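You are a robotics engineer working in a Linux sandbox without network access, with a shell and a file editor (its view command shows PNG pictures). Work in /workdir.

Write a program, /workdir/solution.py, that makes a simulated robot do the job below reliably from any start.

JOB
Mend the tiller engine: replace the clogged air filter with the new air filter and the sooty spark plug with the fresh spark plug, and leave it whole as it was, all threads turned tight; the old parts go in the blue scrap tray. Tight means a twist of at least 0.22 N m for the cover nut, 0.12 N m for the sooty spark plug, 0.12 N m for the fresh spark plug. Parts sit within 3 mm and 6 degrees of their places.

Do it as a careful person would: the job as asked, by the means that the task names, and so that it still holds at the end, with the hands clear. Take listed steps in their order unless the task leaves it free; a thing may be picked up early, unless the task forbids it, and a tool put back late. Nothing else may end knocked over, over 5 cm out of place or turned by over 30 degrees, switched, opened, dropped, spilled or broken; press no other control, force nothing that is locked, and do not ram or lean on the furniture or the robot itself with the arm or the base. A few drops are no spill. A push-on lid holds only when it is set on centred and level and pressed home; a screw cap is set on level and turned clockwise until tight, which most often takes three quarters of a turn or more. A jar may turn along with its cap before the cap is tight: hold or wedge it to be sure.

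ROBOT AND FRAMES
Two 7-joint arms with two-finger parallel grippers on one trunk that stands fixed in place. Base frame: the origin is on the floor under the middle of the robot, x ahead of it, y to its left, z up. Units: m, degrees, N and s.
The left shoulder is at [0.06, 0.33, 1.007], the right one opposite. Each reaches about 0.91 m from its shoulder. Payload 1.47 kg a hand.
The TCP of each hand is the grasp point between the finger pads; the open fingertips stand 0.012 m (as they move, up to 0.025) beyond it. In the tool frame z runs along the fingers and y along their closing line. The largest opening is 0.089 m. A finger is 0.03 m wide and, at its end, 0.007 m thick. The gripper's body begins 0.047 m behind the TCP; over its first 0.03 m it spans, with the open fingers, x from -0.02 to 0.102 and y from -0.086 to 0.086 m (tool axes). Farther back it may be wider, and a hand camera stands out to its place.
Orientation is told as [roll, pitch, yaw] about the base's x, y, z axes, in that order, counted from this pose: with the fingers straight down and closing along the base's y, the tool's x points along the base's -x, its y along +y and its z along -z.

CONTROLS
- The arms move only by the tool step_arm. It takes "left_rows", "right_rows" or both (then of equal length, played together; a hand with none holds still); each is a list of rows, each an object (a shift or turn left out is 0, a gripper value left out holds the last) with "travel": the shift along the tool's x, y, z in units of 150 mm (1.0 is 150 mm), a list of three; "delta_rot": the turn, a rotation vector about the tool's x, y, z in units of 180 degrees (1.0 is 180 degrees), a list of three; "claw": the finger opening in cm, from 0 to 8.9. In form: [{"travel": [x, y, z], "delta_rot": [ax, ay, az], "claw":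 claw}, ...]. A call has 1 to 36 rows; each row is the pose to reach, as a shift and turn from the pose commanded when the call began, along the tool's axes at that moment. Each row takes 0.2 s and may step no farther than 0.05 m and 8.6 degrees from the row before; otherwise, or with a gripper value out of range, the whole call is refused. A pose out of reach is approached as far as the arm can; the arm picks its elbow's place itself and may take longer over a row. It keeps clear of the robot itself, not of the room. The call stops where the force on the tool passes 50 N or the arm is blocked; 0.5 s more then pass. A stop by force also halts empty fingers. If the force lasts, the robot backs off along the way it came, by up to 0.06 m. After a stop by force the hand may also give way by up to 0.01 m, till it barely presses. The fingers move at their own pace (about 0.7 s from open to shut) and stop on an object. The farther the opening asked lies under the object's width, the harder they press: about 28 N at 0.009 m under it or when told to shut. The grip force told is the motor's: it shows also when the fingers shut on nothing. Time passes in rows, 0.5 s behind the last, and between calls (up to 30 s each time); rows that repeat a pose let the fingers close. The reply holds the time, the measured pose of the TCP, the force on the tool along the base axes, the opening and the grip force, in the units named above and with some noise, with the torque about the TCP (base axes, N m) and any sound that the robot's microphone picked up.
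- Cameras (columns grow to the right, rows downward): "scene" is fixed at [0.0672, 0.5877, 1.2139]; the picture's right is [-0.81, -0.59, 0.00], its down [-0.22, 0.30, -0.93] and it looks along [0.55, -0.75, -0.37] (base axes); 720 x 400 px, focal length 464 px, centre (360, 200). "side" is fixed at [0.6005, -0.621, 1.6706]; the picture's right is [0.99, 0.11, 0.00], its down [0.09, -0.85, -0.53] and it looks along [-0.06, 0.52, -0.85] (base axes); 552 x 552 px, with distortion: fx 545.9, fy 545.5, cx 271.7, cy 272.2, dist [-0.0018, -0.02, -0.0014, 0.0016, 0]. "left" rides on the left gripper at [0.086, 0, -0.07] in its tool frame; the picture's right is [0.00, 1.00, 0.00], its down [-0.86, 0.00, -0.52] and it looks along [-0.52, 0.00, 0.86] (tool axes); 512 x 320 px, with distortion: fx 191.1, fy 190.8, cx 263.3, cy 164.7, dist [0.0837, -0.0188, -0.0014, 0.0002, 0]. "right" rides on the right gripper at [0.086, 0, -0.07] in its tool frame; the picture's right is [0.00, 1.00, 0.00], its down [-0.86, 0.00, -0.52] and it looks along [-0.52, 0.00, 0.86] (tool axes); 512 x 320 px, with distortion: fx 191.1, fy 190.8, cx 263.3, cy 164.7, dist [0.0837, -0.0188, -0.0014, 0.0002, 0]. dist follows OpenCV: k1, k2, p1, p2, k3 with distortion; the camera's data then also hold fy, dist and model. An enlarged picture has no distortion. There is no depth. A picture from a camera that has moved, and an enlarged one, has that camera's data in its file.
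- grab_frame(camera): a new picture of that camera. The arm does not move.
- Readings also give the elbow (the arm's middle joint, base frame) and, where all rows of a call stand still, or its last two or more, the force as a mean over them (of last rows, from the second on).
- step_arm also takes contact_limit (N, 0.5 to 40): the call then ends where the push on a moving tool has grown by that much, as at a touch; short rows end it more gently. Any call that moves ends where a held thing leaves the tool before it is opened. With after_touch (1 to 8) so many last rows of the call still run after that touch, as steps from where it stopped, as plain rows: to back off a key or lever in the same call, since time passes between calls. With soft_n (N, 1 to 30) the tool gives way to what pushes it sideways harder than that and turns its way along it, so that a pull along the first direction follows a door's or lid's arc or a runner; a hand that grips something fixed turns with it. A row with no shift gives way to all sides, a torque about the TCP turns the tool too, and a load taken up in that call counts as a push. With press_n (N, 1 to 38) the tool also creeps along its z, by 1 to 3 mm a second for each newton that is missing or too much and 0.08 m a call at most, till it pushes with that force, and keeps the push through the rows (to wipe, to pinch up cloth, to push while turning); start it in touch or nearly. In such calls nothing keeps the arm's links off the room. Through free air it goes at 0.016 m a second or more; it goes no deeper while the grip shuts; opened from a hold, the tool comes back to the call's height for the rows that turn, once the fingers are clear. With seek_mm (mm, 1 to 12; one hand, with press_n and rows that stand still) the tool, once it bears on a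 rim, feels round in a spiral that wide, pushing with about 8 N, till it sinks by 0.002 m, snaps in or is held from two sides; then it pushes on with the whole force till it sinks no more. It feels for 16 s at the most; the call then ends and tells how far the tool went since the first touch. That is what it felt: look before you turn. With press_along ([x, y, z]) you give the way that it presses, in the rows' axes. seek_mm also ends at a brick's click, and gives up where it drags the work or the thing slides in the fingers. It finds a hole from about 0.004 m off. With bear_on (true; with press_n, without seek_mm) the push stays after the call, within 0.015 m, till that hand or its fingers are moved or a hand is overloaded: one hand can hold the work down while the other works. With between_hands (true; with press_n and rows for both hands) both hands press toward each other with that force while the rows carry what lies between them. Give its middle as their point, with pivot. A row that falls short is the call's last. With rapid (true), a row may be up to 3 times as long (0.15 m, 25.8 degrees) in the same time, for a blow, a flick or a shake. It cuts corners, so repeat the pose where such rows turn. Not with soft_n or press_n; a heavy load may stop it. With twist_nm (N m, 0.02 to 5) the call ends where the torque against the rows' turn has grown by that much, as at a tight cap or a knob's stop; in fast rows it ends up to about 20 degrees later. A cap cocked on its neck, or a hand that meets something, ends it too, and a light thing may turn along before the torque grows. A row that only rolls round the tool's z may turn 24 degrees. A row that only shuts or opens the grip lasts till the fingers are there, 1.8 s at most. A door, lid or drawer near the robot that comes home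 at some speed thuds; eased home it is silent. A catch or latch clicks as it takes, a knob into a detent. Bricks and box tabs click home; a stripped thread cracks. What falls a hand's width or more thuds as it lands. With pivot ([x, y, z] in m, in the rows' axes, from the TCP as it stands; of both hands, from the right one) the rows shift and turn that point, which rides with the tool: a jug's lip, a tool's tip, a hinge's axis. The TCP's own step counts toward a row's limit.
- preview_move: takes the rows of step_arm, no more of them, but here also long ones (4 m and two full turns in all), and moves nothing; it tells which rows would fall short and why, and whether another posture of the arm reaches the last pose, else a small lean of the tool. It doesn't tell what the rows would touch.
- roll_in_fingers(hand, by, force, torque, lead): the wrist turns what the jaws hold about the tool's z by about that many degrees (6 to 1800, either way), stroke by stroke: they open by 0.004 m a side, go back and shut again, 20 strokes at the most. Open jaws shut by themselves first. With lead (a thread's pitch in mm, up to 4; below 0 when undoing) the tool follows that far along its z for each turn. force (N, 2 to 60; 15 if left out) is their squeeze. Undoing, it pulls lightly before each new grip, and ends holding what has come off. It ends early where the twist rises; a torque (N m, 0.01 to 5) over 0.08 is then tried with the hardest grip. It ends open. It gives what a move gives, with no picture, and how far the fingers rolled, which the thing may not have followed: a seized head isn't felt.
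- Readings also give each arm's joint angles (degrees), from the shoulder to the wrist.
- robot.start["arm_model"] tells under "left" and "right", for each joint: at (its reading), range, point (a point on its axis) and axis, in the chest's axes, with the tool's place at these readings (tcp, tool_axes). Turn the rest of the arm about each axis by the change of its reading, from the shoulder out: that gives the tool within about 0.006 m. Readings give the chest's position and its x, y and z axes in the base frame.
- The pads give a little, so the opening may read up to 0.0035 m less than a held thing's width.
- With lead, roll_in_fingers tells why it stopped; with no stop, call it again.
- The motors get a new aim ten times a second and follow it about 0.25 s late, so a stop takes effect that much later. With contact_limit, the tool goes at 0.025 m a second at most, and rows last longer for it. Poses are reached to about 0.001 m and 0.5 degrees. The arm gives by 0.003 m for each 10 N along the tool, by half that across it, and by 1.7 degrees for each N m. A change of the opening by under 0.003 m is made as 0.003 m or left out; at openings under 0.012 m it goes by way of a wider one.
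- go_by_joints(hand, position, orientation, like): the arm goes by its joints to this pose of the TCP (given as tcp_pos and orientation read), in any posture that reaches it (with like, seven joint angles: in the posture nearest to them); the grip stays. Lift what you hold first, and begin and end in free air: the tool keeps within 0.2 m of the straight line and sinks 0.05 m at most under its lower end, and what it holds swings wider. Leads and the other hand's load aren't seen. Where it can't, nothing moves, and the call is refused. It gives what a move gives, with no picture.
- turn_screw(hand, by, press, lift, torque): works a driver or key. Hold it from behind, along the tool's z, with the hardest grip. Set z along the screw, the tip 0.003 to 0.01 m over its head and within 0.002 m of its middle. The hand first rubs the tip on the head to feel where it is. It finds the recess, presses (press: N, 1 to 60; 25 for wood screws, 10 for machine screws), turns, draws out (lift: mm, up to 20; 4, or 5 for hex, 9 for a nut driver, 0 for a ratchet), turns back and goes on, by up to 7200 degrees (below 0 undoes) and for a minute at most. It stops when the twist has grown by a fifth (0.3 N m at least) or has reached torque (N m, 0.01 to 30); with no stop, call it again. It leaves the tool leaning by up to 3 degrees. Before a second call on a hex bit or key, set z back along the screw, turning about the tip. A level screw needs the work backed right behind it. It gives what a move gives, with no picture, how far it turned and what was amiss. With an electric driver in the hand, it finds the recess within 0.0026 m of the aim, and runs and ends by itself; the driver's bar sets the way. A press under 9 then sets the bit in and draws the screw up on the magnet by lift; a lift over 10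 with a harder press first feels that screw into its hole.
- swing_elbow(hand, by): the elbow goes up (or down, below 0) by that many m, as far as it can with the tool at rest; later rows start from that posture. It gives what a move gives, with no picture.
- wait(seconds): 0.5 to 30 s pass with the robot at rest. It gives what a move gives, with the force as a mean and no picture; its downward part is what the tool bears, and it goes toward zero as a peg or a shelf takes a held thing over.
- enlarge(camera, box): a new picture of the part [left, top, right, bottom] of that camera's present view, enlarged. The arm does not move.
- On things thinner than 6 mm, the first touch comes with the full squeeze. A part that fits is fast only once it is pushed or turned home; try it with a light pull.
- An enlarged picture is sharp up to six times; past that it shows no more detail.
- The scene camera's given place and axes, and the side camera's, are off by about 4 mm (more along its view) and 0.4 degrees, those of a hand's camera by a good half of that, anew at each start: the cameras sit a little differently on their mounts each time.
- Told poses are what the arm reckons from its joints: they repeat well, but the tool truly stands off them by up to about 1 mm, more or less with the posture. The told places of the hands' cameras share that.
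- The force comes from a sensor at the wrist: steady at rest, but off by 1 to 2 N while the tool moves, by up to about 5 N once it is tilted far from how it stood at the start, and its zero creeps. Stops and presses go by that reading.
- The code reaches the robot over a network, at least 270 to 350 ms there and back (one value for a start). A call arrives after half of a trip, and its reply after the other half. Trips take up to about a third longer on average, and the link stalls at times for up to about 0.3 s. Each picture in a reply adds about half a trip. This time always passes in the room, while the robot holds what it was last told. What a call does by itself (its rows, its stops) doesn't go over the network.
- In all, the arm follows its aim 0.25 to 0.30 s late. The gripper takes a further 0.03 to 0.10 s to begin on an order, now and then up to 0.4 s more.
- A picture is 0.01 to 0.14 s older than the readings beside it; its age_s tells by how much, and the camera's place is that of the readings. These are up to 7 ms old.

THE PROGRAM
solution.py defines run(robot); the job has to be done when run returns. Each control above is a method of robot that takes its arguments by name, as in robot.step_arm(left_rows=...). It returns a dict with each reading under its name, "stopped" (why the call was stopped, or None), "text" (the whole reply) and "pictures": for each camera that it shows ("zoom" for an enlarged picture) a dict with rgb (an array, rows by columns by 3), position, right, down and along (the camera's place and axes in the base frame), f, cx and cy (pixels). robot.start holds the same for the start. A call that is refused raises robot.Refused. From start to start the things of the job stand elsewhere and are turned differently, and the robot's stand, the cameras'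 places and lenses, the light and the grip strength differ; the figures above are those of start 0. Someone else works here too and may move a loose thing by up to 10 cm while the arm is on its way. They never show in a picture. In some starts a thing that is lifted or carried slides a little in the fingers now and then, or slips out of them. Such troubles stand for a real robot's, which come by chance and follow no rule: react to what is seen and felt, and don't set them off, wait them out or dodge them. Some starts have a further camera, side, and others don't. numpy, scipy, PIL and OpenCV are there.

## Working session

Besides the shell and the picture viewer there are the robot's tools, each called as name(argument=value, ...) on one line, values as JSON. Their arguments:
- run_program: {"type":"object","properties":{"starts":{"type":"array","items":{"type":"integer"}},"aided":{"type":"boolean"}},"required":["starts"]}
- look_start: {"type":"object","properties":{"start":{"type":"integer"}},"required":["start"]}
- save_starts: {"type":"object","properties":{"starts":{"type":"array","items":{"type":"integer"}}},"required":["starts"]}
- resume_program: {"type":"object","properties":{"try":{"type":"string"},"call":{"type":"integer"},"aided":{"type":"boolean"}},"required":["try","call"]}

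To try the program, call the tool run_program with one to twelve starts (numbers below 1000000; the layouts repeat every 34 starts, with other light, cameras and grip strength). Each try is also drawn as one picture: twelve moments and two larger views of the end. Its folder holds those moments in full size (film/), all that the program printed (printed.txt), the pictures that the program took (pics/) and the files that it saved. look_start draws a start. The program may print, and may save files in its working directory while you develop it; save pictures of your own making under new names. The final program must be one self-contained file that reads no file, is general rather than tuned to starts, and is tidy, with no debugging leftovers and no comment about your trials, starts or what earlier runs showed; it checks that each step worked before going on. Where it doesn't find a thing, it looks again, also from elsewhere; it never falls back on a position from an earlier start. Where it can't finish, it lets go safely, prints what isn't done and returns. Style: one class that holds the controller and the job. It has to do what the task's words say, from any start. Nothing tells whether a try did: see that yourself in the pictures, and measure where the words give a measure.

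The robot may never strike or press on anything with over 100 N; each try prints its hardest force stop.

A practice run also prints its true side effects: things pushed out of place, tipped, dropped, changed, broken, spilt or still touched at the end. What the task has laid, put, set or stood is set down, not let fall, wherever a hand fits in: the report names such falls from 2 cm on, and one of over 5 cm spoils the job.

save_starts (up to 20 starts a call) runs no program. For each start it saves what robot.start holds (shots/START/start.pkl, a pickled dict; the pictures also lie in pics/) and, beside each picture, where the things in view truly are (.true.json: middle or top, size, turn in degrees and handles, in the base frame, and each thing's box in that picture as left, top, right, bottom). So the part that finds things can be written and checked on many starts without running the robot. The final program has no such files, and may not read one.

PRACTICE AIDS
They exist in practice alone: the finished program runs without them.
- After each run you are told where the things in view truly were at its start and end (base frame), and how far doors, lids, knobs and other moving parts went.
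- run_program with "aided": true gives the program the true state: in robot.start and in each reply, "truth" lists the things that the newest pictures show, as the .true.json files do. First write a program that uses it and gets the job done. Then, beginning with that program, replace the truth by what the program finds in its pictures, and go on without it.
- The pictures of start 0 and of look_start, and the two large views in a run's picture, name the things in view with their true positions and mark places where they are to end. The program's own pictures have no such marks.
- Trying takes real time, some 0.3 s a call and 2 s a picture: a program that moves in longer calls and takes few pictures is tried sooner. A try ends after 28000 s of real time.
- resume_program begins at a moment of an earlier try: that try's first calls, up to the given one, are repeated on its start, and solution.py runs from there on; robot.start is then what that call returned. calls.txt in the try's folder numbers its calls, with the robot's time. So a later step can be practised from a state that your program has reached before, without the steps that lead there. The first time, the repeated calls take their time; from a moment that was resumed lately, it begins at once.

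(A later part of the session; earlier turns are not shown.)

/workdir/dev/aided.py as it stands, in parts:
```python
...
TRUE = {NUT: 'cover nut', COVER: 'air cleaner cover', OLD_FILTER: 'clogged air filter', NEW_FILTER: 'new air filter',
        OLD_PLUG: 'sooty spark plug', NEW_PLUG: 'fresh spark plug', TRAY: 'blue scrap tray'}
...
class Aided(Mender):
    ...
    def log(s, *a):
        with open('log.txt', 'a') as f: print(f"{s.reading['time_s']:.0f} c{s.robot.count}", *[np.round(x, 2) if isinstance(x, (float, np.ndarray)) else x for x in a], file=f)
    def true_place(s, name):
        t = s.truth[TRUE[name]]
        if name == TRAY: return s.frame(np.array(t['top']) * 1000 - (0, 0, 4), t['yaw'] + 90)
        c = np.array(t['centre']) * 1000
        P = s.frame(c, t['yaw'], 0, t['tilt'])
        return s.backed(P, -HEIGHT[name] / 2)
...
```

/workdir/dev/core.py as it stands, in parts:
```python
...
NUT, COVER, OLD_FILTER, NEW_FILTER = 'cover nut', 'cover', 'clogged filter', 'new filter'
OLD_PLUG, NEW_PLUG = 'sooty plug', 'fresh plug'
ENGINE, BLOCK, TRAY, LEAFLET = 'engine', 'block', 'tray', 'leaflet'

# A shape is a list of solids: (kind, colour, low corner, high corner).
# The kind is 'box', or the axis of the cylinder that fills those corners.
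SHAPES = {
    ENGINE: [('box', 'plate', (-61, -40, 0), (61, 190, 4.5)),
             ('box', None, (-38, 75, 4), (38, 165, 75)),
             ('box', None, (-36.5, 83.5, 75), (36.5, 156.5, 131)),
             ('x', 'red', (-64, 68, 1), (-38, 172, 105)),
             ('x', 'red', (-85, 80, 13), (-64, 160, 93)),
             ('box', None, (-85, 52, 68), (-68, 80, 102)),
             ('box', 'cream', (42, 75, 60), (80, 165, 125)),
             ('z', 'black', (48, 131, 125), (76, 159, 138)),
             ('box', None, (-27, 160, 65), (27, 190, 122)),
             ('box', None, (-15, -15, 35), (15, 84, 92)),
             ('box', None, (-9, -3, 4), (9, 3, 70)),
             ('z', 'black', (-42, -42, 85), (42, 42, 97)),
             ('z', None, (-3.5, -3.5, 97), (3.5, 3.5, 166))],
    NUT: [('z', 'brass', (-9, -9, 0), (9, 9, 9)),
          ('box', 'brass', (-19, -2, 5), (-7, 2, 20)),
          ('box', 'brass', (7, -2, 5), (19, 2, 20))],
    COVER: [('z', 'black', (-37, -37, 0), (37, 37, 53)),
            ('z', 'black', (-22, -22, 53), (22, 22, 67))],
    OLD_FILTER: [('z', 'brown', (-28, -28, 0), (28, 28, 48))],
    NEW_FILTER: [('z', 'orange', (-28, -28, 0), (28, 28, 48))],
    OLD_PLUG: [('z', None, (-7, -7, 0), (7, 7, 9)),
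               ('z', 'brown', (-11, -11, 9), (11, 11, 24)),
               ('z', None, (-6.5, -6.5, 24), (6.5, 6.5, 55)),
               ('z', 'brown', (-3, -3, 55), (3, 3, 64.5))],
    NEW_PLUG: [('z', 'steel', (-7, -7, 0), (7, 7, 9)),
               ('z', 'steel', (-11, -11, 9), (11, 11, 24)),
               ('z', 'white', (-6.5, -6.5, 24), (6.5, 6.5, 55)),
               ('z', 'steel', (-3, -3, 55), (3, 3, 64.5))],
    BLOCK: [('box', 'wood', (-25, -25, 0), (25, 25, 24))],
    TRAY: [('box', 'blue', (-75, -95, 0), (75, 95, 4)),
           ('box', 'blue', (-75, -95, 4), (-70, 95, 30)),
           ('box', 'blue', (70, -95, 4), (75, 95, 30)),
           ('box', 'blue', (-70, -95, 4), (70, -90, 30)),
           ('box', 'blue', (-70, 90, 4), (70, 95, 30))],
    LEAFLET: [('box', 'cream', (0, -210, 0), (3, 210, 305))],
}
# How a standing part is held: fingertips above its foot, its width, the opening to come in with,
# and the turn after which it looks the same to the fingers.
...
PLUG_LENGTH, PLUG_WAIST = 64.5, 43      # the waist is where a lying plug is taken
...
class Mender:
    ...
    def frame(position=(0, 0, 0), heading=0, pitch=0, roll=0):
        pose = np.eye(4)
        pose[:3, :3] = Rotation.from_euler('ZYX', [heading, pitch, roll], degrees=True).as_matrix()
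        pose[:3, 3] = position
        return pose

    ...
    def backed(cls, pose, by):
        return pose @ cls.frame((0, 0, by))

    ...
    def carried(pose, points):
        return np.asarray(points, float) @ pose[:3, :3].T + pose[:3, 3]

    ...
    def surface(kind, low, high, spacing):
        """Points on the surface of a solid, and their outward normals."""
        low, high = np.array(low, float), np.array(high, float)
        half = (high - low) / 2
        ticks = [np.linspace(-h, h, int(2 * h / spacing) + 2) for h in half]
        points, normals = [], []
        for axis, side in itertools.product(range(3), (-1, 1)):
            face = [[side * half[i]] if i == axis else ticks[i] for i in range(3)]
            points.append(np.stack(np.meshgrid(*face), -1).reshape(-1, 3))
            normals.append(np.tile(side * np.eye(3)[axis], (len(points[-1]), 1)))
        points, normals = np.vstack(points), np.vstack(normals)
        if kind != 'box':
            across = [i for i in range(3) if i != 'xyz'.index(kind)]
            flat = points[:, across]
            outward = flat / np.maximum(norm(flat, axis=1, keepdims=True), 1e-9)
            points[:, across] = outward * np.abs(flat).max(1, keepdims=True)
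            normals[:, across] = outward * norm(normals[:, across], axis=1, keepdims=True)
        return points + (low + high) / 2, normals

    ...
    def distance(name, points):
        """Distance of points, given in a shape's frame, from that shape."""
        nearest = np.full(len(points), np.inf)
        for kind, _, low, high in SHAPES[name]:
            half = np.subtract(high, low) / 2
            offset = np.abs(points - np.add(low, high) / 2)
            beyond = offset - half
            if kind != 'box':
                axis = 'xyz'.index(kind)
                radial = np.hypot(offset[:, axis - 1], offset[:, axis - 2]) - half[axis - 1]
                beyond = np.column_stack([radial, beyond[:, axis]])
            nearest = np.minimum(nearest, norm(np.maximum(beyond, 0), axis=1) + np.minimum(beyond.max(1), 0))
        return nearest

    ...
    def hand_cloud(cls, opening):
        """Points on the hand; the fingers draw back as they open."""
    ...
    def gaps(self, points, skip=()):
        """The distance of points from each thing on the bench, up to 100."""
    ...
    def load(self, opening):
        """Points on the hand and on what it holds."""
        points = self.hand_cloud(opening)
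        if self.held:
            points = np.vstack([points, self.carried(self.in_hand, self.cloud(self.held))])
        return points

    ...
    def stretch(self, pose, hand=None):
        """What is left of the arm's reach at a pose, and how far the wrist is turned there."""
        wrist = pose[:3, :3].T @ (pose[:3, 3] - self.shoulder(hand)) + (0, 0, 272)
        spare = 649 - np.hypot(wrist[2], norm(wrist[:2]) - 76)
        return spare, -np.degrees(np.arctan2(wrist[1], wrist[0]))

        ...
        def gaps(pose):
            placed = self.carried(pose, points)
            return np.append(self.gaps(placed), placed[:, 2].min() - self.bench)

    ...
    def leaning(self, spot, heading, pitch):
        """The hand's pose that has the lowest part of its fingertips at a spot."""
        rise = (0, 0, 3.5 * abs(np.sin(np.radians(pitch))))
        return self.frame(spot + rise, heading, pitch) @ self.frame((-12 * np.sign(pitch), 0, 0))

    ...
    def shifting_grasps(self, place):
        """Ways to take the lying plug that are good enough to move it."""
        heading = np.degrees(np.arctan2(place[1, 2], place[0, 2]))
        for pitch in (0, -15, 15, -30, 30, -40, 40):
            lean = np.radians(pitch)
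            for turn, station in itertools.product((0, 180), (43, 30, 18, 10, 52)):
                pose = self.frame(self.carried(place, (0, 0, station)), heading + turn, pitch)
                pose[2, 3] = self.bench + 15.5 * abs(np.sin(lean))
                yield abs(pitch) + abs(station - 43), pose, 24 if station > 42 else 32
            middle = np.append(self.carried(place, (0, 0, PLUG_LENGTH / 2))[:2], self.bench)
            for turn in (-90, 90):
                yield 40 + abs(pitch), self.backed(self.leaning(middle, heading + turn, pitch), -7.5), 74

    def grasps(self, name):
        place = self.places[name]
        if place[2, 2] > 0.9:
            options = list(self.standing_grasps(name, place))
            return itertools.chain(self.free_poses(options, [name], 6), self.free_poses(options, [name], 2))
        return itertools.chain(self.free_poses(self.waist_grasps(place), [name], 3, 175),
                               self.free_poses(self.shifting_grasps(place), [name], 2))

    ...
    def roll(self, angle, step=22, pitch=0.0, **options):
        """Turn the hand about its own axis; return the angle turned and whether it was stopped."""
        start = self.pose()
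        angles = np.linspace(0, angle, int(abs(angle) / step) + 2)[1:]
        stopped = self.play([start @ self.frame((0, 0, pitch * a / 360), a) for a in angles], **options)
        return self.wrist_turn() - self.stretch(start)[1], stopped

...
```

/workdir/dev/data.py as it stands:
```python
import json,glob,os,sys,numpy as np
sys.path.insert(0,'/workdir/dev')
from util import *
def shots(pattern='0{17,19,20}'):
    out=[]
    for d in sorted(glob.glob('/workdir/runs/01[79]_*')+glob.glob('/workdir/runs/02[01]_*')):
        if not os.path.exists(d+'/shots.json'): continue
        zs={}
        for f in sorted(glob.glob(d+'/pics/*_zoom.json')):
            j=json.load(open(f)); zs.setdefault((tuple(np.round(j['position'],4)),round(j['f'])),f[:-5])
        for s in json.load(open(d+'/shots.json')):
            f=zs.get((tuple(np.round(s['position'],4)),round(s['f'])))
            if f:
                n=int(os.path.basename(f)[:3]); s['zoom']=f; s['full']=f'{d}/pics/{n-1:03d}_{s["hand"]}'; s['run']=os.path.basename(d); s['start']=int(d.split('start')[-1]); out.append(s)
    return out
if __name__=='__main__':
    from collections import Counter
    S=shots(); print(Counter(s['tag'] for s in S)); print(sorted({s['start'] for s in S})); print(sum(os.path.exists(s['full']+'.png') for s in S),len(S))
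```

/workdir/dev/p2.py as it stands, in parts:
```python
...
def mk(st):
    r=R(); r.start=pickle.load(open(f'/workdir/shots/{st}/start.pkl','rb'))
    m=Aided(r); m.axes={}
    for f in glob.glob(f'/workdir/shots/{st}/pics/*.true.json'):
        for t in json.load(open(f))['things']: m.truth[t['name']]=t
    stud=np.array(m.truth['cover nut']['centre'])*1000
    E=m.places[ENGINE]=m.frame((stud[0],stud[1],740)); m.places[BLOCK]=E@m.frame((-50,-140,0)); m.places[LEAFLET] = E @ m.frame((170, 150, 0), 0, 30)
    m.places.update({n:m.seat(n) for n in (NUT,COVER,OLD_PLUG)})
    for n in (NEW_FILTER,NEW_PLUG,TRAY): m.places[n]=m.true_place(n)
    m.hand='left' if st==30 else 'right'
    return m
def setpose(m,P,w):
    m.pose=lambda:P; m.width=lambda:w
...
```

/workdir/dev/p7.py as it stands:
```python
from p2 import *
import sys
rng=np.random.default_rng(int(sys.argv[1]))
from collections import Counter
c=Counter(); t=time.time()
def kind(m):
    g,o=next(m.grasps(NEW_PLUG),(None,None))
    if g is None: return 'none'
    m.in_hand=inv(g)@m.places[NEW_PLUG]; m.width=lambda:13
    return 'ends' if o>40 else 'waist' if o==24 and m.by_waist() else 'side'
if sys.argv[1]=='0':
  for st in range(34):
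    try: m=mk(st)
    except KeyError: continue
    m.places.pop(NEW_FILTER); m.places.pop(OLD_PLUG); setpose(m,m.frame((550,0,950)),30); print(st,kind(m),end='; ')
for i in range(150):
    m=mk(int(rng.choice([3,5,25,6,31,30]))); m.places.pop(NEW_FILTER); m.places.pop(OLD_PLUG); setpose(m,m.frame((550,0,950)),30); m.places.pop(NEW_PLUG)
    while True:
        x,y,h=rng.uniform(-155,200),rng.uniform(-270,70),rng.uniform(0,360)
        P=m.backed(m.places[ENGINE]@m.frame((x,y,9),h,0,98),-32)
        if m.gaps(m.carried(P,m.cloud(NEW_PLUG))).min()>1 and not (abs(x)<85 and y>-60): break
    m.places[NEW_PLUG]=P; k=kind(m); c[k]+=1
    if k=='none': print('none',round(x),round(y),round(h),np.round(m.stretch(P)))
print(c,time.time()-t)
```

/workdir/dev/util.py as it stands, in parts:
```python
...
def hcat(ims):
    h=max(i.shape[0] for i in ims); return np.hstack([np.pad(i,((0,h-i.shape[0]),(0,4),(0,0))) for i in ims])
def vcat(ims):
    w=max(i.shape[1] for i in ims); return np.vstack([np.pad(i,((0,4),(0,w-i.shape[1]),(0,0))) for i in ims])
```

```bash
cd /workdir/dev; cat > p8.py <<'E'
from p2 import *
m=mk(25); m.places.pop(NEW_FILTER); m.places.pop(OLD_PLUG); setpose(m,m.frame((550,0,950)),30)
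pl=m.places[NEW_PLUG]; res=[]
for c,P,o in m.shifting_grasps(pl):
    pts=np.vstack([m.carried(m.backed(P,b),m.hand_cloud(o)) for b in (0,27,55)]); g=m.gaps(pts,[NEW_PLUG])
    e=Rotation.from_matrix(P[:3,:3]).as_euler('ZYX',degrees=True)
    res.append((round(g.min(),1),list(m.places)[g.argmin()],o,np.round(e[:2]),round((inv(pl)@P)[2,3]),np.round(m.stretch(P)),round(pts[:,2].min()-740,1)))
for r in sorted(res,key=lambda r:-r[0])[:14]: print(r)
E
python3 p8.py
```

```text
(np.float64(1.5), 'block', 74, array([ 12., -30.]), 33, array([303.,  13.]), np.float64(0.1))
(np.float64(1.5), 'block', 74, array([-168.,   30.]), 33, array([ 303., -167.]), np.float64(0.1))
(np.float64(0.6), 'engine', 74, array([ 12., -15.]), 34, array([252.,   9.]), np.float64(0.1))
(np.float64(0.6), 'engine', 74, array([-168.,   15.]), 34, array([ 252., -171.]), np.float64(0.1))
(np.float64(-0.7), 'block', 32, array([-78.,  15.]), 11, array([190., -77.]), np.float64(0.4))
(np.float64(-2.0), 'block', 74, array([ 12., -40.]), 33, array([324.,  17.]), np.float64(0.1))
(np.float64(-2.0), 'block', 74, array([-168.,   40.]), 33, array([ 324., -163.]), np.float64(0.1))
(np.float64(-2.5), 'cover', 32, array([-78.,   0.]), 12, array([201., -84.]), np.float64(0.4))
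(np.float64(-3.1), 'block', 32, array([-78.,   0.]), 20, array([201., -83.]), np.float64(0.4))
(np.float64(-4.2), 'block', 32, array([102., -30.]), 11, array([170., 109.]), np.float64(0.3))
(np.float64(-4.2), 'block', 32, array([-78.,  30.]), 11, array([170., -71.]), np.float64(0.3))
(np.float64(-5.0), 'engine', 74, array([-168.,    0.]), 35, array([ 199., -172.]), np.float64(0.1))
(np.float64(-5.0), 'engine', 74, array([12.,  0.]), 35, array([199.,   8.]), np.float64(0.1))
(np.float64(-6.2), 'block', 32, array([102., -40.]), 10, array([153., 111.]), np.float64(0.3))
```

```bash
cd /workdir; cat > /tmp/ed.py <<'E'
p='/workdir/dev/core.py'; s=open(p).read()
def between(a,b,new):
    global s
    i=s.index(a); j=s.index(b,i); s=s[:i]+new+s[j:]
between("            middle = np.append(self.carried(place, (0, 0, PLUG_LENGTH / 2))","    def grasps(",'''            middle = np.append(self.carried(place, (0, 0, PLUG_LENGTH / 2))[:2], self.bench)
            for turn, slope, shift in itertools.product((-90, 90), (0, 10), (0,) if pitch else (0, -9, 9)):
                sloped = self.frame(middle + (0, 0, 0.75 * slope), heading, slope)
                pose = sloped @ self.leaning(np.zeros(3), turn, pitch) @ self.frame((shift, 0, -7.5))
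                yield 60 + abs(pitch) + abs(shift) - slope, pose, 74

''')
open(p,'w').write(s)
E
python3 /tmp/ed.py; cat dev/core.py dev/aided.py > solution.py; cd dev; sed -i 's/np.round(e\[:2\])/np.round(e)/; s/:14/:5/' p8.py; python3 p8.py; sed -i 's/(170, 150, 0), 0, 30/(215, 150, 0), 0, 30/' p2.py; python3 p7.py 0 > /tmp/o0.txt & python3 p7.py 1 > /tmp/o1.txt; wait; cat /tmp/o0.txt /tmp/o1.txt
```

```text
(np.float64(8.8), 'block', 74, array([  9., -15.,  10.]), 32, array([244.,  15.]), np.float64(-0.1))
(np.float64(8.8), 'block', 74, array([-171.,   15.,  -10.]), 32, array([ 244., -165.]), np.float64(-0.1))
(np.float64(2.4), 'block', 74, array([-168.,    0.,  -10.]), 32, array([ 190., -167.]), np.float64(-0.1))
(np.float64(2.4), 'block', 74, array([12.,  0., 10.]), 32, array([190.,  13.]), np.float64(-0.1))
(np.float64(2.2), 'block', 74, array([  6., -29.,  12.]), 33, array([297.,  19.]), np.float64(-0.1))
0 waist; 1 waist; 2 side; 3 waist; 4 waist; 5 waist; 6 ends; 7 side; 8 waist; 9 waist; 10 waist; 11 waist; 12 side; 13 ends; 14 side; 15 waist; 16 waist; 17 waist; 18 waist; 19 side; 20 waist; 21 waist; 22 side; 23 waist; 24 waist; 25 ends; 26 ends; 27 side; 28 waist; 29 ends; 30 side; 31 waist; 32 waist; 33 side; none 111 23 89 [-376.   48.]
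none 193 61 181 [-278.  164.]
none 137 35 210 [-71. 158.]
none 98 17 244 [ 74. 141.]
none 190 35 346 [-106.   21.]
Counter({'waist': 85, 'side': 51, 'ends': 9, 'none': 5}) 12.482515811920166
none 131 58 54 [-231.   17.]
none 76 -64 12 [-128.   19.]
none -106 64 1 [84. 29.]
none 90 13 129 [-269.  144.]
none 133 63 71 [-365.   22.]
none 99 58 275 [106. 131.]
none 197 -256 298 [-28.  33.]
Counter({'waist': 83, 'side': 54, 'none': 7, 'ends': 6}) 9.243715763092041
```

```bash
cd /workdir/dev; cat > mont.py <<'E'
from data import *
S=shots()
def mont(tags,starts,scale,out,crop=None,which='zoom',nth=0):
    rows=[]
    for tag in tags:
        ims=[]
        for st in starts:
            c=[s for s in S if s['tag']==tag and s['start']==st]
            im=cv2.imread(c[min(nth,len(c)-1)][which]+'.png') if c else np.zeros((320,512,3),np.uint8)
            if crop: im=im[:,crop:512-crop]
            ims.append(cv2.resize(im,None,fx=scale,fy=scale,interpolation=cv2.INTER_AREA))
        rows.append(hcat(ims))
    cv2.imwrite(out,vcat(rows))
if __name__=='__main__':
    mont(['calib','cover','new filter','sooty plug','fresh plug','block'],[3,5,13,19,25,30,26],0.6,'/tmp/o.png',96)
E
python3 mont.py
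```

```text
(no output)
```

View /tmp/o.png

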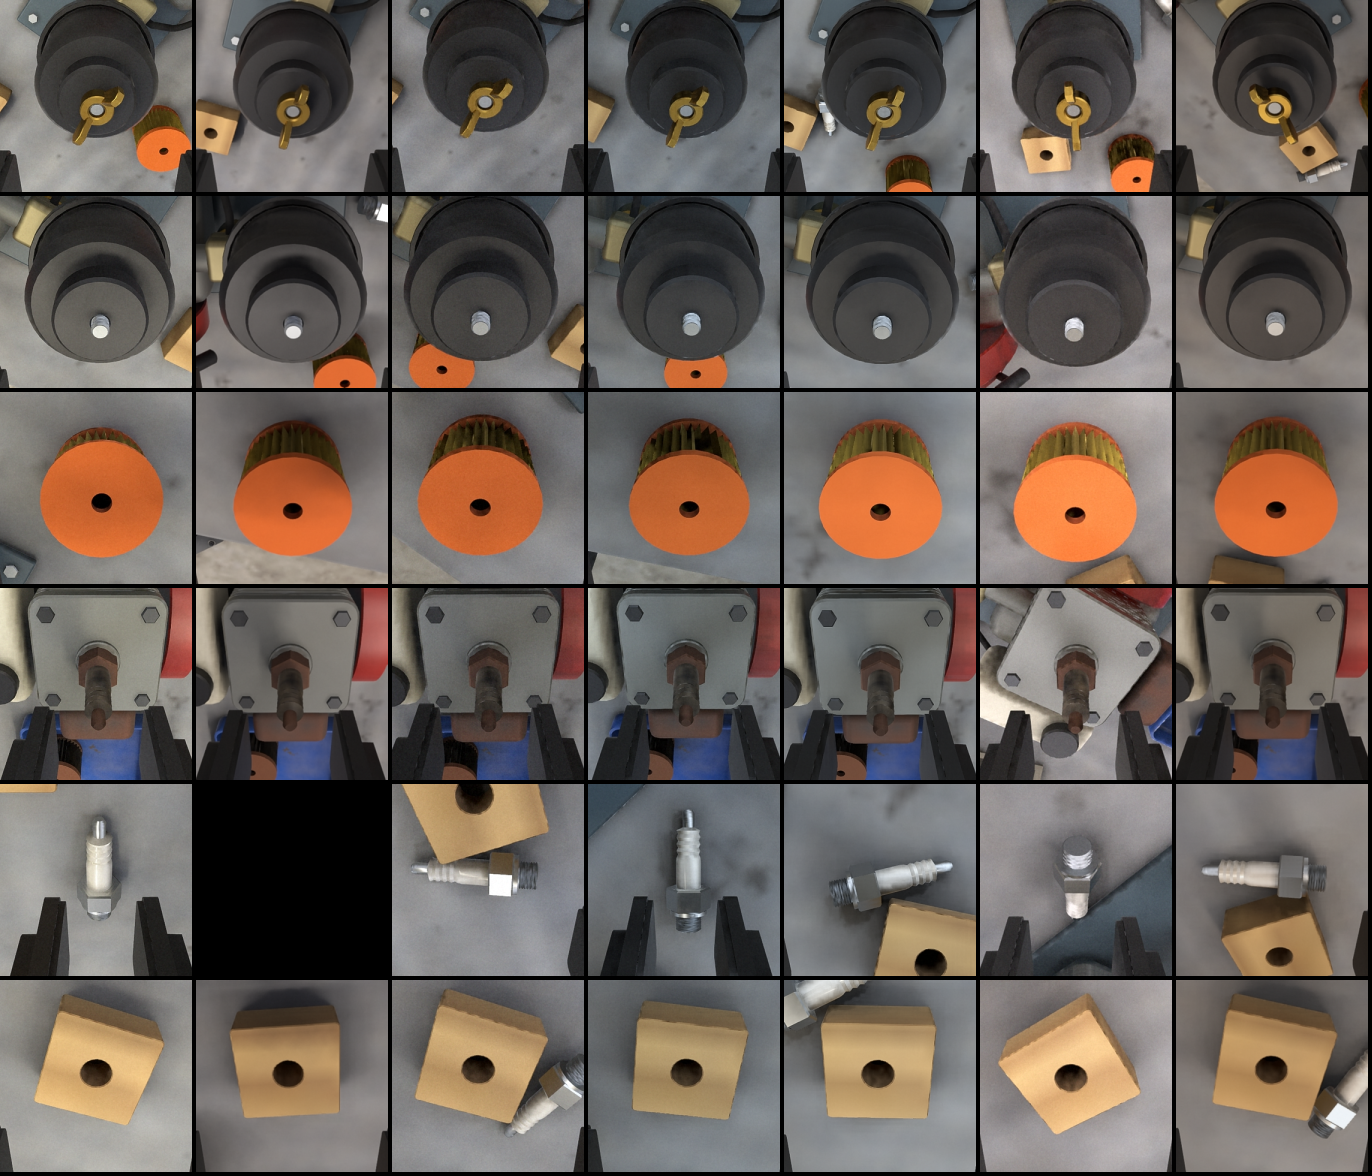

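```bash
cd /workdir/dev; python3 - <<'E'
from mont import *
rows=[]
for st in (3,5,30,31):
    c=[s for s in S if s['tag']=='overview' and s['start']==st][:2]
    d='/workdir/runs/'+c[0]['run']+'/pics/'
    ims=[cv2.imread(d+'000_right.png'),cv2.imread(d+'000_left.png')]+[cv2.imread(s['full']+'.png') for s in c]
    rows.append(hcat([cv2.resize(i,None,fx=.72,fy=.72,interpolation=cv2.INTER_AREA) for i in ims]))
cv2.imwrite('/tmp/o.png',vcat(rows))
E
```

```text
[ WARN:0@0.293] global loadsave.cpp:275 findDecoder imread_('/workdir/runs/019_start31/pics/008_right.png'): can't open/read file: check file path/integrity
Traceback (most recent call last):
  File "<stdin>", line 7, in <module>
cv2.error: OpenCV(4.12.0) /io/opencv/modules/imgproc/src/resize.cpp:4208: error: (-215:Assertion failed) !ssize.empty() in function 'resize'
```

View /tmp/o.png

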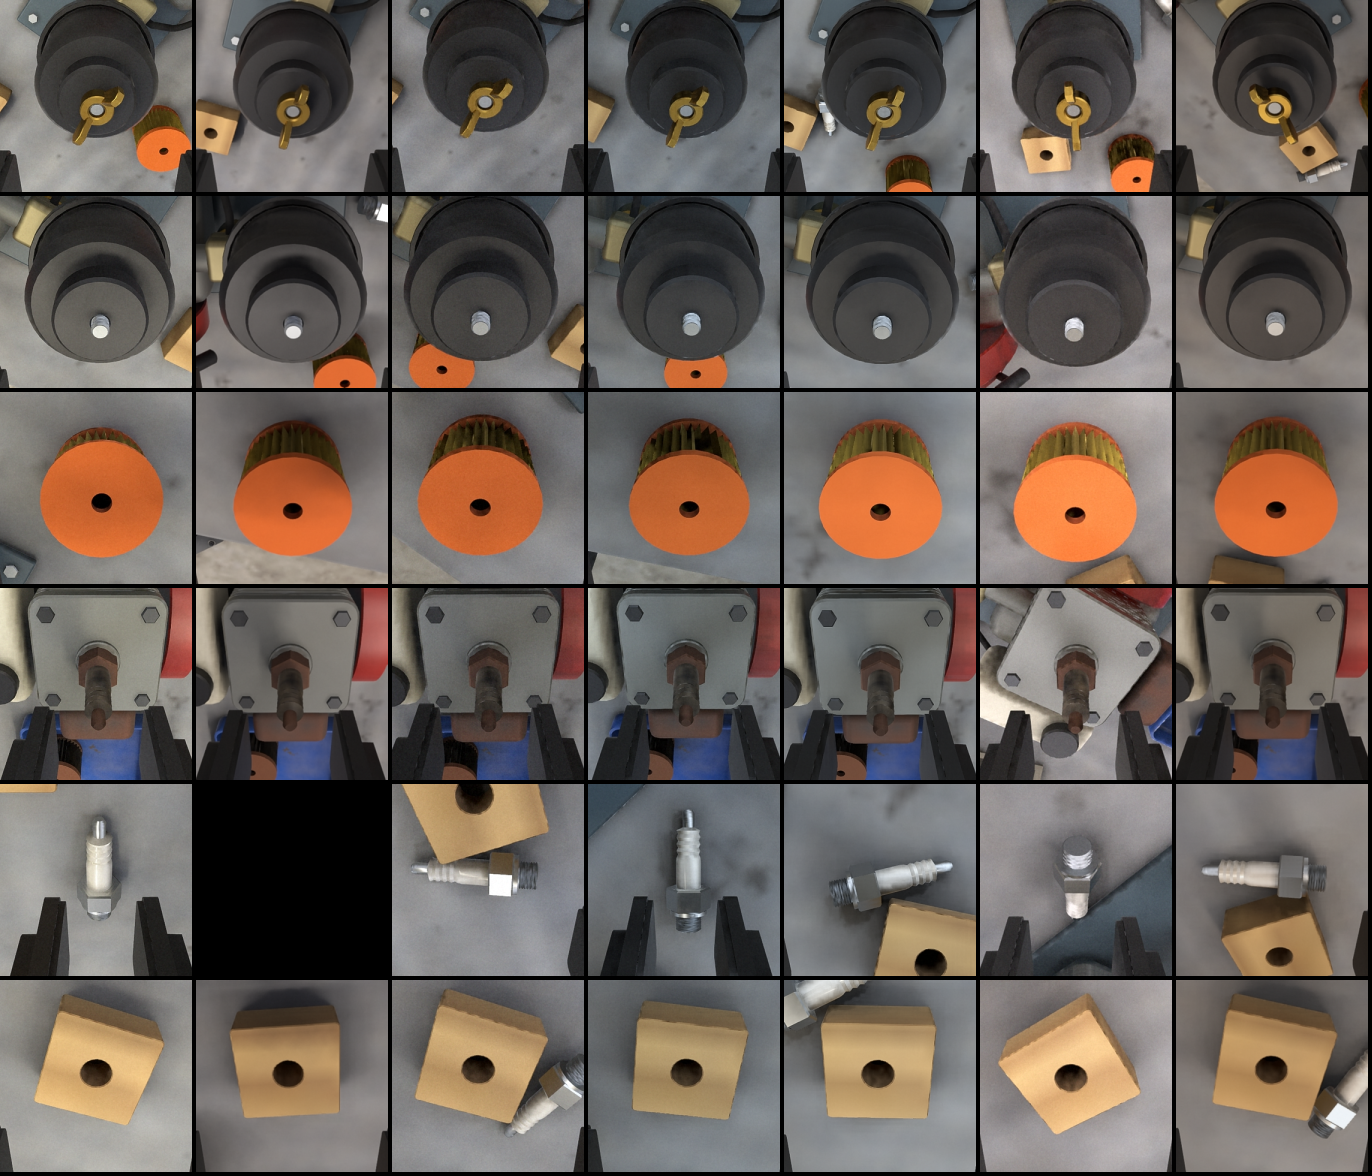

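```bash
cd /workdir/dev; sed -i "s|s\['full'\]=f'{d}/pics/{n-1:03d}_{s\[\"hand\"\]}';|s['full']=max(g for g in glob.glob(f'{d}/pics/*_{s[\"hand\"]}.png') if int(os.path.basename(g)[:3])<n)[:-4];|" data.py; python3 - <<'E' && echo ok
from mont import *
rows=[]
for st in (3,5,30):
    c=[s for s in S if s['tag']=='overview' and s['start']==st][:2]
    d='/workdir/runs/'+c[0]['run']+'/pics/'
    ims=[cv2.imread(d+'000_right.png'),cv2.imread(d+'000_left.png')]+[cv2.imread(s['full']+'.png') for s in c]
    rows.append(hcat([cv2.resize(i,None,fx=.72,fy=.72,interpolation=cv2.INTER_AREA) for i in ims]))
cv2.imwrite('/tmp/o2.png',vcat(rows))
E
```

```text
ok
```

View /tmp/o2.png

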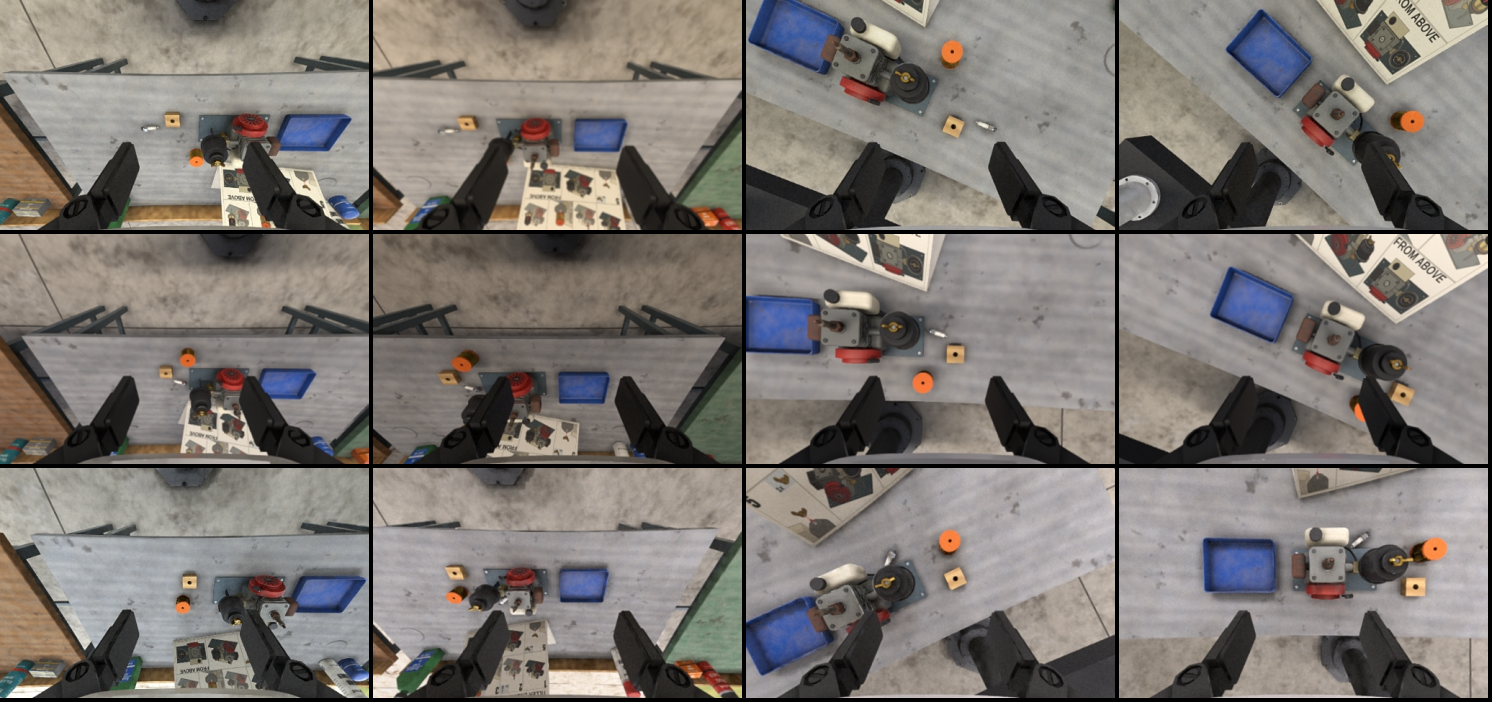

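```bash
cd /workdir/dev; python3 - <<'E' && echo ok
from mont import *
def get(tag,st,n=0): return [s for s in S if s['tag']==tag and s['start']==st and s['run'].startswith('020')][n]
def crop(s,w=110,h=110):
    im=cv2.imread(s['zoom']+'.png'); return cv2.resize(im[160-h:160+h,256-w:256+w],(300,300),interpolation=cv2.INTER_CUBIC)
r1=[crop(get('cover nut',3,0),90,90),crop(get('cover nut',3,-1),90,90),crop(get('cover nut',26,-1),90,90),crop(get('cover',26,-1),158,158),crop(get('clogged filter',26,0),158,158)]
r2=[crop(get('fresh plug',26,0),130,130),crop(get('fresh plug',10,0),130,130),crop(get('fresh plug',10,-1),130,130),crop(get('sooty plug',10,-1),158,158),crop(get('clogged filter',10,-1),158,158)]
cv2.imwrite('/tmp/o.png',vcat([hcat(r1),hcat(r2)]))
E
```

```text
ok
```

View /tmp/o.png

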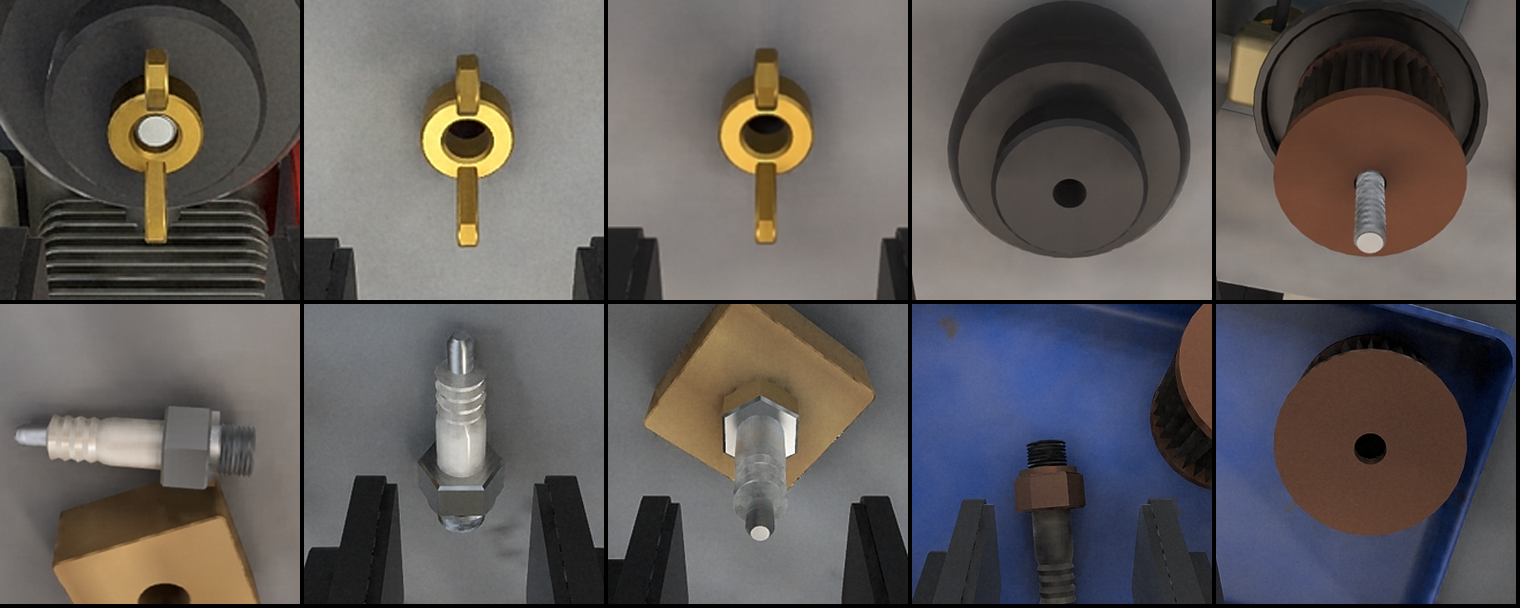

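```bash
cd /workdir; cat > /tmp/ed.py <<'E'
p='/workdir/dev/core.py'; s=open(p).read()
def rep(a,b,n=1):
    global s
    assert s.count(a)==n,(a,s.count(a)); s=s.replace(a,b)
def between(a,b,new):
    global s
    i=s.index(a); j=s.index(b,i); s=s[:i]+new+s[j:]
between("# A shape is a list of solids","# How a standing part is held",'''# A shape is a list of solids: (kind, colour, low corner, high corner).
# The kind is 'box', 'hex' or the axis of the cylinder that fills those corners.
SHAPES = {
    ENGINE: [('box', 'plate', (-61, -40, 0), (61, 190, 4.5)),
             ('box', 'dark', (-38, 75, 4), (38, 165, 75)),
             ('box', 'dark', (-36.5, 83.5, 75), (36.5, 156.5, 123)),
             ('box', 'grey', (-36.5, 83.5, 123), (36.5, 156.5, 129)),
             ('x', 'red', (-64, 68, 1), (-38, 172, 105)),
             ('x', 'red', (-85, 80, 13), (-64, 160, 93)),
             ('box', None, (-85, 52, 68), (-68, 80, 102)),
             ('box', 'cream', (42, 75, 60), (80, 165, 125)),
             ('z', 'black', (48, 131, 125), (76, 159, 138)),
             ('box', 'brown', (-27, 160, 65), (27, 190, 122)),
             ('box', None, (-15, -15, 35), (15, 84, 92)),
             ('box', None, (-9, -3, 4), (9, 3, 70)),
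             ('z', 'black', (-42, -42, 85), (42, 42, 97)),
             ('z', None, (-3.5, -3.5, 97), (3.5, 3.5, 166))],
    NUT: [('z', 'brass', (-9, -9, 0), (9, 9, 8.5)),
          ('z', 'brass', (-9, -9, 8.5), (9, 9, 9)),
          ('z', None, (-4.7, -4.7, 9), (4.7, 4.7, 9.1)),
          ('box', 'brass', (-14, -2, 9), (-6, 2, 14)), ('box', 'brass', (-19, -2, 14), (-12, 2, 20)),
          ('box', 'brass', (6, -2, 9), (14, 2, 14)), ('box', 'brass', (12, -2, 14), (19, 2, 20))],
    COVER: [('z', 'black', (-37, -37, 0), (37, 37, 52)),
            ('z', 'black', (-36, -36, 52), (36, 36, 53)),
            ('z', 'black', (-22, -22, 53), (22, 22, 66)),
            ('z', 'black', (-21.5, -21.5, 66), (21.5, 21.5, 67)),
            ('z', None, (-4.5, -4.5, 67), (4.5, 4.5, 67.1))],
    OLD_FILTER: [('z', None, (-28, -28, 0), (28, 28, 45)),
                 ('z', 'brown', (-28, -28, 45), (28, 28, 48)),
                 ('z', None, (-4.5, -4.5, 48), (4.5, 4.5, 48.1))],
    NEW_FILTER: [('z', None, (-28, -28, 0), (28, 28, 45)),
                 ('z', 'orange', (-28, -28, 45), (28, 28, 48)),
                 ('z', None, (-4.5, -4.5, 48), (4.5, 4.5, 48.1))],
    OLD_PLUG: [('z', None, (-7, -7, 0), (7, 7, 9)),
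               ('hex', 'brown', (-12, -12, 9), (12, 12, 24)),
               ('z', 'dark', (-6.5, -6.5, 24), (6.5, 6.5, 55)),
               ('z', 'brown', (-3, -3, 55), (3, 3, 64.5))],
    NEW_PLUG: [('z', 'steel', (-7, -7, 0), (7, 7, 9)),
               ('hex', 'steel', (-12, -12, 9), (12, 12, 24)),
               ('z', 'white', (-6.5, -6.5, 24), (6.5, 6.5, 55)),
               ('z', 'steel', (-3, -3, 55), (3, 3, 64.5))],
    BLOCK: [('box', 'wood', (-25, -25, 0), (25, 25, 23)),
            ('box', 'wood', (-25, -25, 23), (25, 25, 24)),
            ('z', 'dark', (-7.5, -7.5, 24), (7.5, 7.5, 24.1))],
    TRAY: [('box', 'blue', (-75, -95, 0), (75, 95, 4)),
           ('box', 'blue', (-75, -95, 4), (-70, 95, 30)),
           ('box', 'blue', (70, -95, 4), (75, 95, 30)),
           ('box', 'blue', (-70, -95, 4), (70, -90, 30)),
           ('box', 'blue', (-70, 90, 4), (70, 95, 30))],
    LEAFLET: [('box', 'paper', (0, -210, 0), (3, 210, 297))],
}
''')
rep("across = [i for i in range(3) if i != 'xyz'.index(kind)]","across = [1, 2] if kind == 'x' else [0, 1]")
rep("axis = 'xyz'.index(kind)\n","axis = 0 if kind == 'x' else 2\n")
open(p,'w').write(s)
E
python3 /tmp/ed.py
cat > dev/eye.py <<'E'

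    # ------------------------------------------------------------------ seeing

    def project(self, picture, points):
        """Where points show in a picture."""
        axes = np.array([picture['right'], picture['down'], picture['along']])
        seen = (points - 1000 * np.array(picture['position'])) @ axes.T - self.mount
        flat = seen[..., :2] / np.maximum(seen[..., 2:], 0.3 * norm(seen, axis=-1, keepdims=True))
        if picture.get('dist') is not None:
            square = np.minimum((flat ** 2).sum(-1, keepdims=True), 2.5)
            flat = flat * (1 + picture['dist'][0] * square + picture['dist'][1] * square ** 2)
        return flat * (picture['f'], picture.get('fy') or picture['f']) + (picture['cx'], picture['cy'])

    @staticmethod
    def corners(kind, low, high):
        """The corners of a solid; a cylinder has many."""
        if kind == 'box':
            return np.array(list(itertools.product(*zip(low, high))), float)
        angles = np.radians(np.arange(0, 360, 60 if kind == 'hex' else 12))
        unit = np.array([(np.cos(angle), np.sin(angle), end) for angle in angles for end in (-1, 1)])
        return (np.roll(unit, kind == 'x', 1) * np.subtract(high, low) + np.add(low, high)) / 2

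    def outlines(self, picture, solids, pose):
        """The colours and outlines of solids in a picture, from the farthest to the nearest."""
        bodies = [(colour, self.carried(pose, self.corners(kind, low, high))) for kind, colour, low, high in solids]
        bodies.sort(key=lambda body: -norm(body[1].mean(0) - 1000 * np.array(picture['position'])))
        return [(colour, cv2.convexHull(np.float32(self.project(picture, points)))[:, 0]) for colour, points in bodies]
E
cat > dev/vis.py <<'E'
import sys,json,time; sys.path.insert(0,'/workdir/dev')
from data import *
src=open('/workdir/dev/core.py').read()+open('/workdir/dev/eye.py').read()+open('/workdir/dev/aided.py').read()
import pickle
exec(src)
class R: pass
def mk(s):
    r=R(); r.start=pickle.load(open(f'/workdir/shots/{s["start"]}/start.pkl','rb')); m=Aided(r); m.mount=np.zeros(3); m.hand=s['hand']
    tr=json.load(open('/workdir/runs/'+s['run']+'/shots.json'))[0]['truth'] if s['run'] not in FIRST else FIRST[s['run']]; FIRST[s['run']]=tr
    stud=np.array(tr['air cleaner cover']['centre'])*1000
    m.truth=s['truth']; E=m.places[ENGINE]=m.frame((stud[0],stud[1],740)); m.places[BLOCK]=E@m.frame((-50,-138,0))
    for n in TRUE:
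        if TRUE[n] in m.truth: m.places[n]=m.true_place(n)
    P=np.array(s['pose']); m.pose=lambda:P; m.width=lambda:s['width']; m.log=lambda *a:0
    return m
FIRST={}
def overlay(m,pic,names,im=None,poses=None):
    im=pic['rgb'][:,:,::-1].copy() if im is None else im
    for n in names:
        for c,o in m.outlines(pic,SHAPES[n],(poses or m.places)[n]): cv2.polylines(im,[np.int32(o*16)],True,(0,255,0),1,cv2.LINE_AA,4)
    return im
S=shots()
E
cd dev; cat > v1.py <<'E'
from vis import *
from collections import defaultdict
st=defaultdict(list)
for s in S:
    names={'overview':[ENGINE,TRAY,BLOCK,NEW_FILTER],'calib':[NUT],'block':[BLOCK]}.get(s['tag'],[s['tag']] if s['tag'] in SHAPES else [])
    if not names: continue
    m=mk(s); z=load(s['zoom']); f=load(s['full'])
    ref=np.median(f['rgb'].reshape(-1,3)[f['rgb'].mean(2).ravel()>np.percentile(f['rgb'].mean(2),45)],0)
    st['ref'].append([np.log(ref.mean()/128),np.log(ref[0]/ref[1]),np.log(ref[2]/ref[1])]*3)
    L=np.log((z['rgb']+8.)/(ref+8)); F=np.dstack([L.mean(2),L[...,0]-L[...,1],L[...,2]-L[...,1]])
    for n in names:
        if n not in m.places: continue
        lab=np.zeros((320,512),np.uint8); cols=[None]
        for c,o in m.outlines(z,SHAPES[n]+([(k,c,np.add(l,(0,0,92)),np.add(h,(0,0,92))) for k,c,l,h in SHAPES[COVER]] if n==ENGINE else []),m.places[n]):
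            if c not in cols: cols.append(c)
            cv2.fillConvexPoly(lab,np.int32(o),cols.index(c))
        for i,c in enumerate(cols[1:],1):
            k=cv2.erode(np.uint8(lab==i),np.ones((7,7)))>0
            if k.sum()>20: st[n+':'+c+(' up' if n==NEW_PLUG and m.places[n][2,2]>.5 else '')].append(np.percentile(F[k],[25,50,75],0).ravel())
for k,v in sorted(st.items()):
    v=np.array(v); f=lambda a:' '.join(f'{x:5.2f}' for x in a)
    print(f'{k:24s}{len(v):4d} l',f(np.percentile(v[:,3],[3,50,97])),' u',f(np.percentile(v[:,4],[3,50,97])),' v',f(np.percentile(v[:,5],[3,50,97])),' iqr',f(np.median(v[:,6:]-v[:,:3],0)))
E
python3 v1.py
```

```text
block:dark                14 l -1.41 -1.09 -0.95  u  0.23  0.25  0.31  v -0.38 -0.34 -0.30  iqr  0.63  0.08  0.09
block:wood                76 l -1.43  0.00  0.13  u -0.01  0.19  0.20  v -0.36 -0.34  0.04  iqr  0.10  0.03  0.03
clogged filter:brown      53 l -0.83 -0.55 -0.43  u  0.34  0.36  0.38  v -0.27 -0.22 -0.20  iqr  0.08  0.02  0.03
cover nut:brass          112 l -0.65 -0.42 -0.05  u  0.04  0.19  0.23  v -0.76 -0.67 -0.15  iqr  0.64  0.07  0.29
cover:black               63 l -0.98 -0.70 -0.49  u -0.01  0.01  0.03  v -0.01  0.00  0.03  iqr  0.58  0.03  0.04
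engine:black              62 l -1.30 -1.08 -0.94  u -0.01  0.01  0.02  v -0.01  0.01  0.04  iqr  0.29  0.04  0.05
engine:brown              62 l -0.77 -0.61 -0.48  u  0.18  0.22  0.25  v -0.12 -0.09 -0.07  iqr  0.17  0.06  0.04
engine:cream              62 l -0.01  0.23  0.37  u  0.01  0.02  0.03  v -0.10 -0.09 -0.07  iqr  0.45  0.02  0.03
engine:dark               31 l -1.15 -0.96 -0.85  u -0.01  0.00  0.01  v -0.06 -0.04 -0.02  iqr  0.47  0.05  0.05
engine:grey               62 l -0.44 -0.24 -0.12  u -0.02 -0.01  0.01  v -0.05 -0.03  0.01  iqr  0.23  0.02  0.03
engine:plate              62 l -0.67 -0.52 -0.34  u -0.12 -0.10 -0.09  v  0.04  0.05  0.08  iqr  0.26  0.03  0.03
engine:red                62 l -0.89 -0.61 -0.42  u  0.60  0.77  0.80  v -0.09 -0.07 -0.03  iqr  0.30  0.18  0.05
fresh plug:steel          45 l -0.54 -0.29  0.03  u -0.06 -0.01  0.01  v -0.02  0.00  0.07  iqr  0.32  0.03  0.06
fresh plug:steel up        9 l -0.37 -0.28  0.02  u -0.01  0.02  0.04  v -0.08 -0.03 -0.00  iqr  0.55  0.17  0.34
fresh plug:white          45 l  0.05  0.26  0.39  u -0.01  0.01  0.03  v -0.05 -0.03  0.00  iqr  0.40  0.02  0.03
fresh plug:white up        9 l -0.16 -0.03  0.15  u  0.00  0.01  0.01  v -0.03 -0.02 -0.01  iqr  0.13  0.02  0.02
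new filter:orange         94 l -0.69 -0.25 -0.08  u  0.38  0.65  0.68  v -0.77 -0.68 -0.46  iqr  0.04  0.02  0.03
ref                      481 l -0.18  0.08  0.34  u -0.06  0.02  0.13  v -0.08 -0.01  0.07  iqr  0.00  0.00  0.00
sooty plug:brown          41 l -1.08 -0.89 -0.77  u -0.05  0.24  0.28  v -0.15 -0.10  0.24  iqr  0.31  0.06  0.05
sooty plug:dark           41 l -1.16 -0.94 -0.75  u  0.03  0.06  0.22  v -0.14 -0.06 -0.02  iqr  0.24  0.05  0.05
tray:blue                108 l -1.03 -0.59 -0.39  u -0.25 -0.20 -0.08  v  0.26  0.44  0.50  iqr  0.37  0.21  0.39
```

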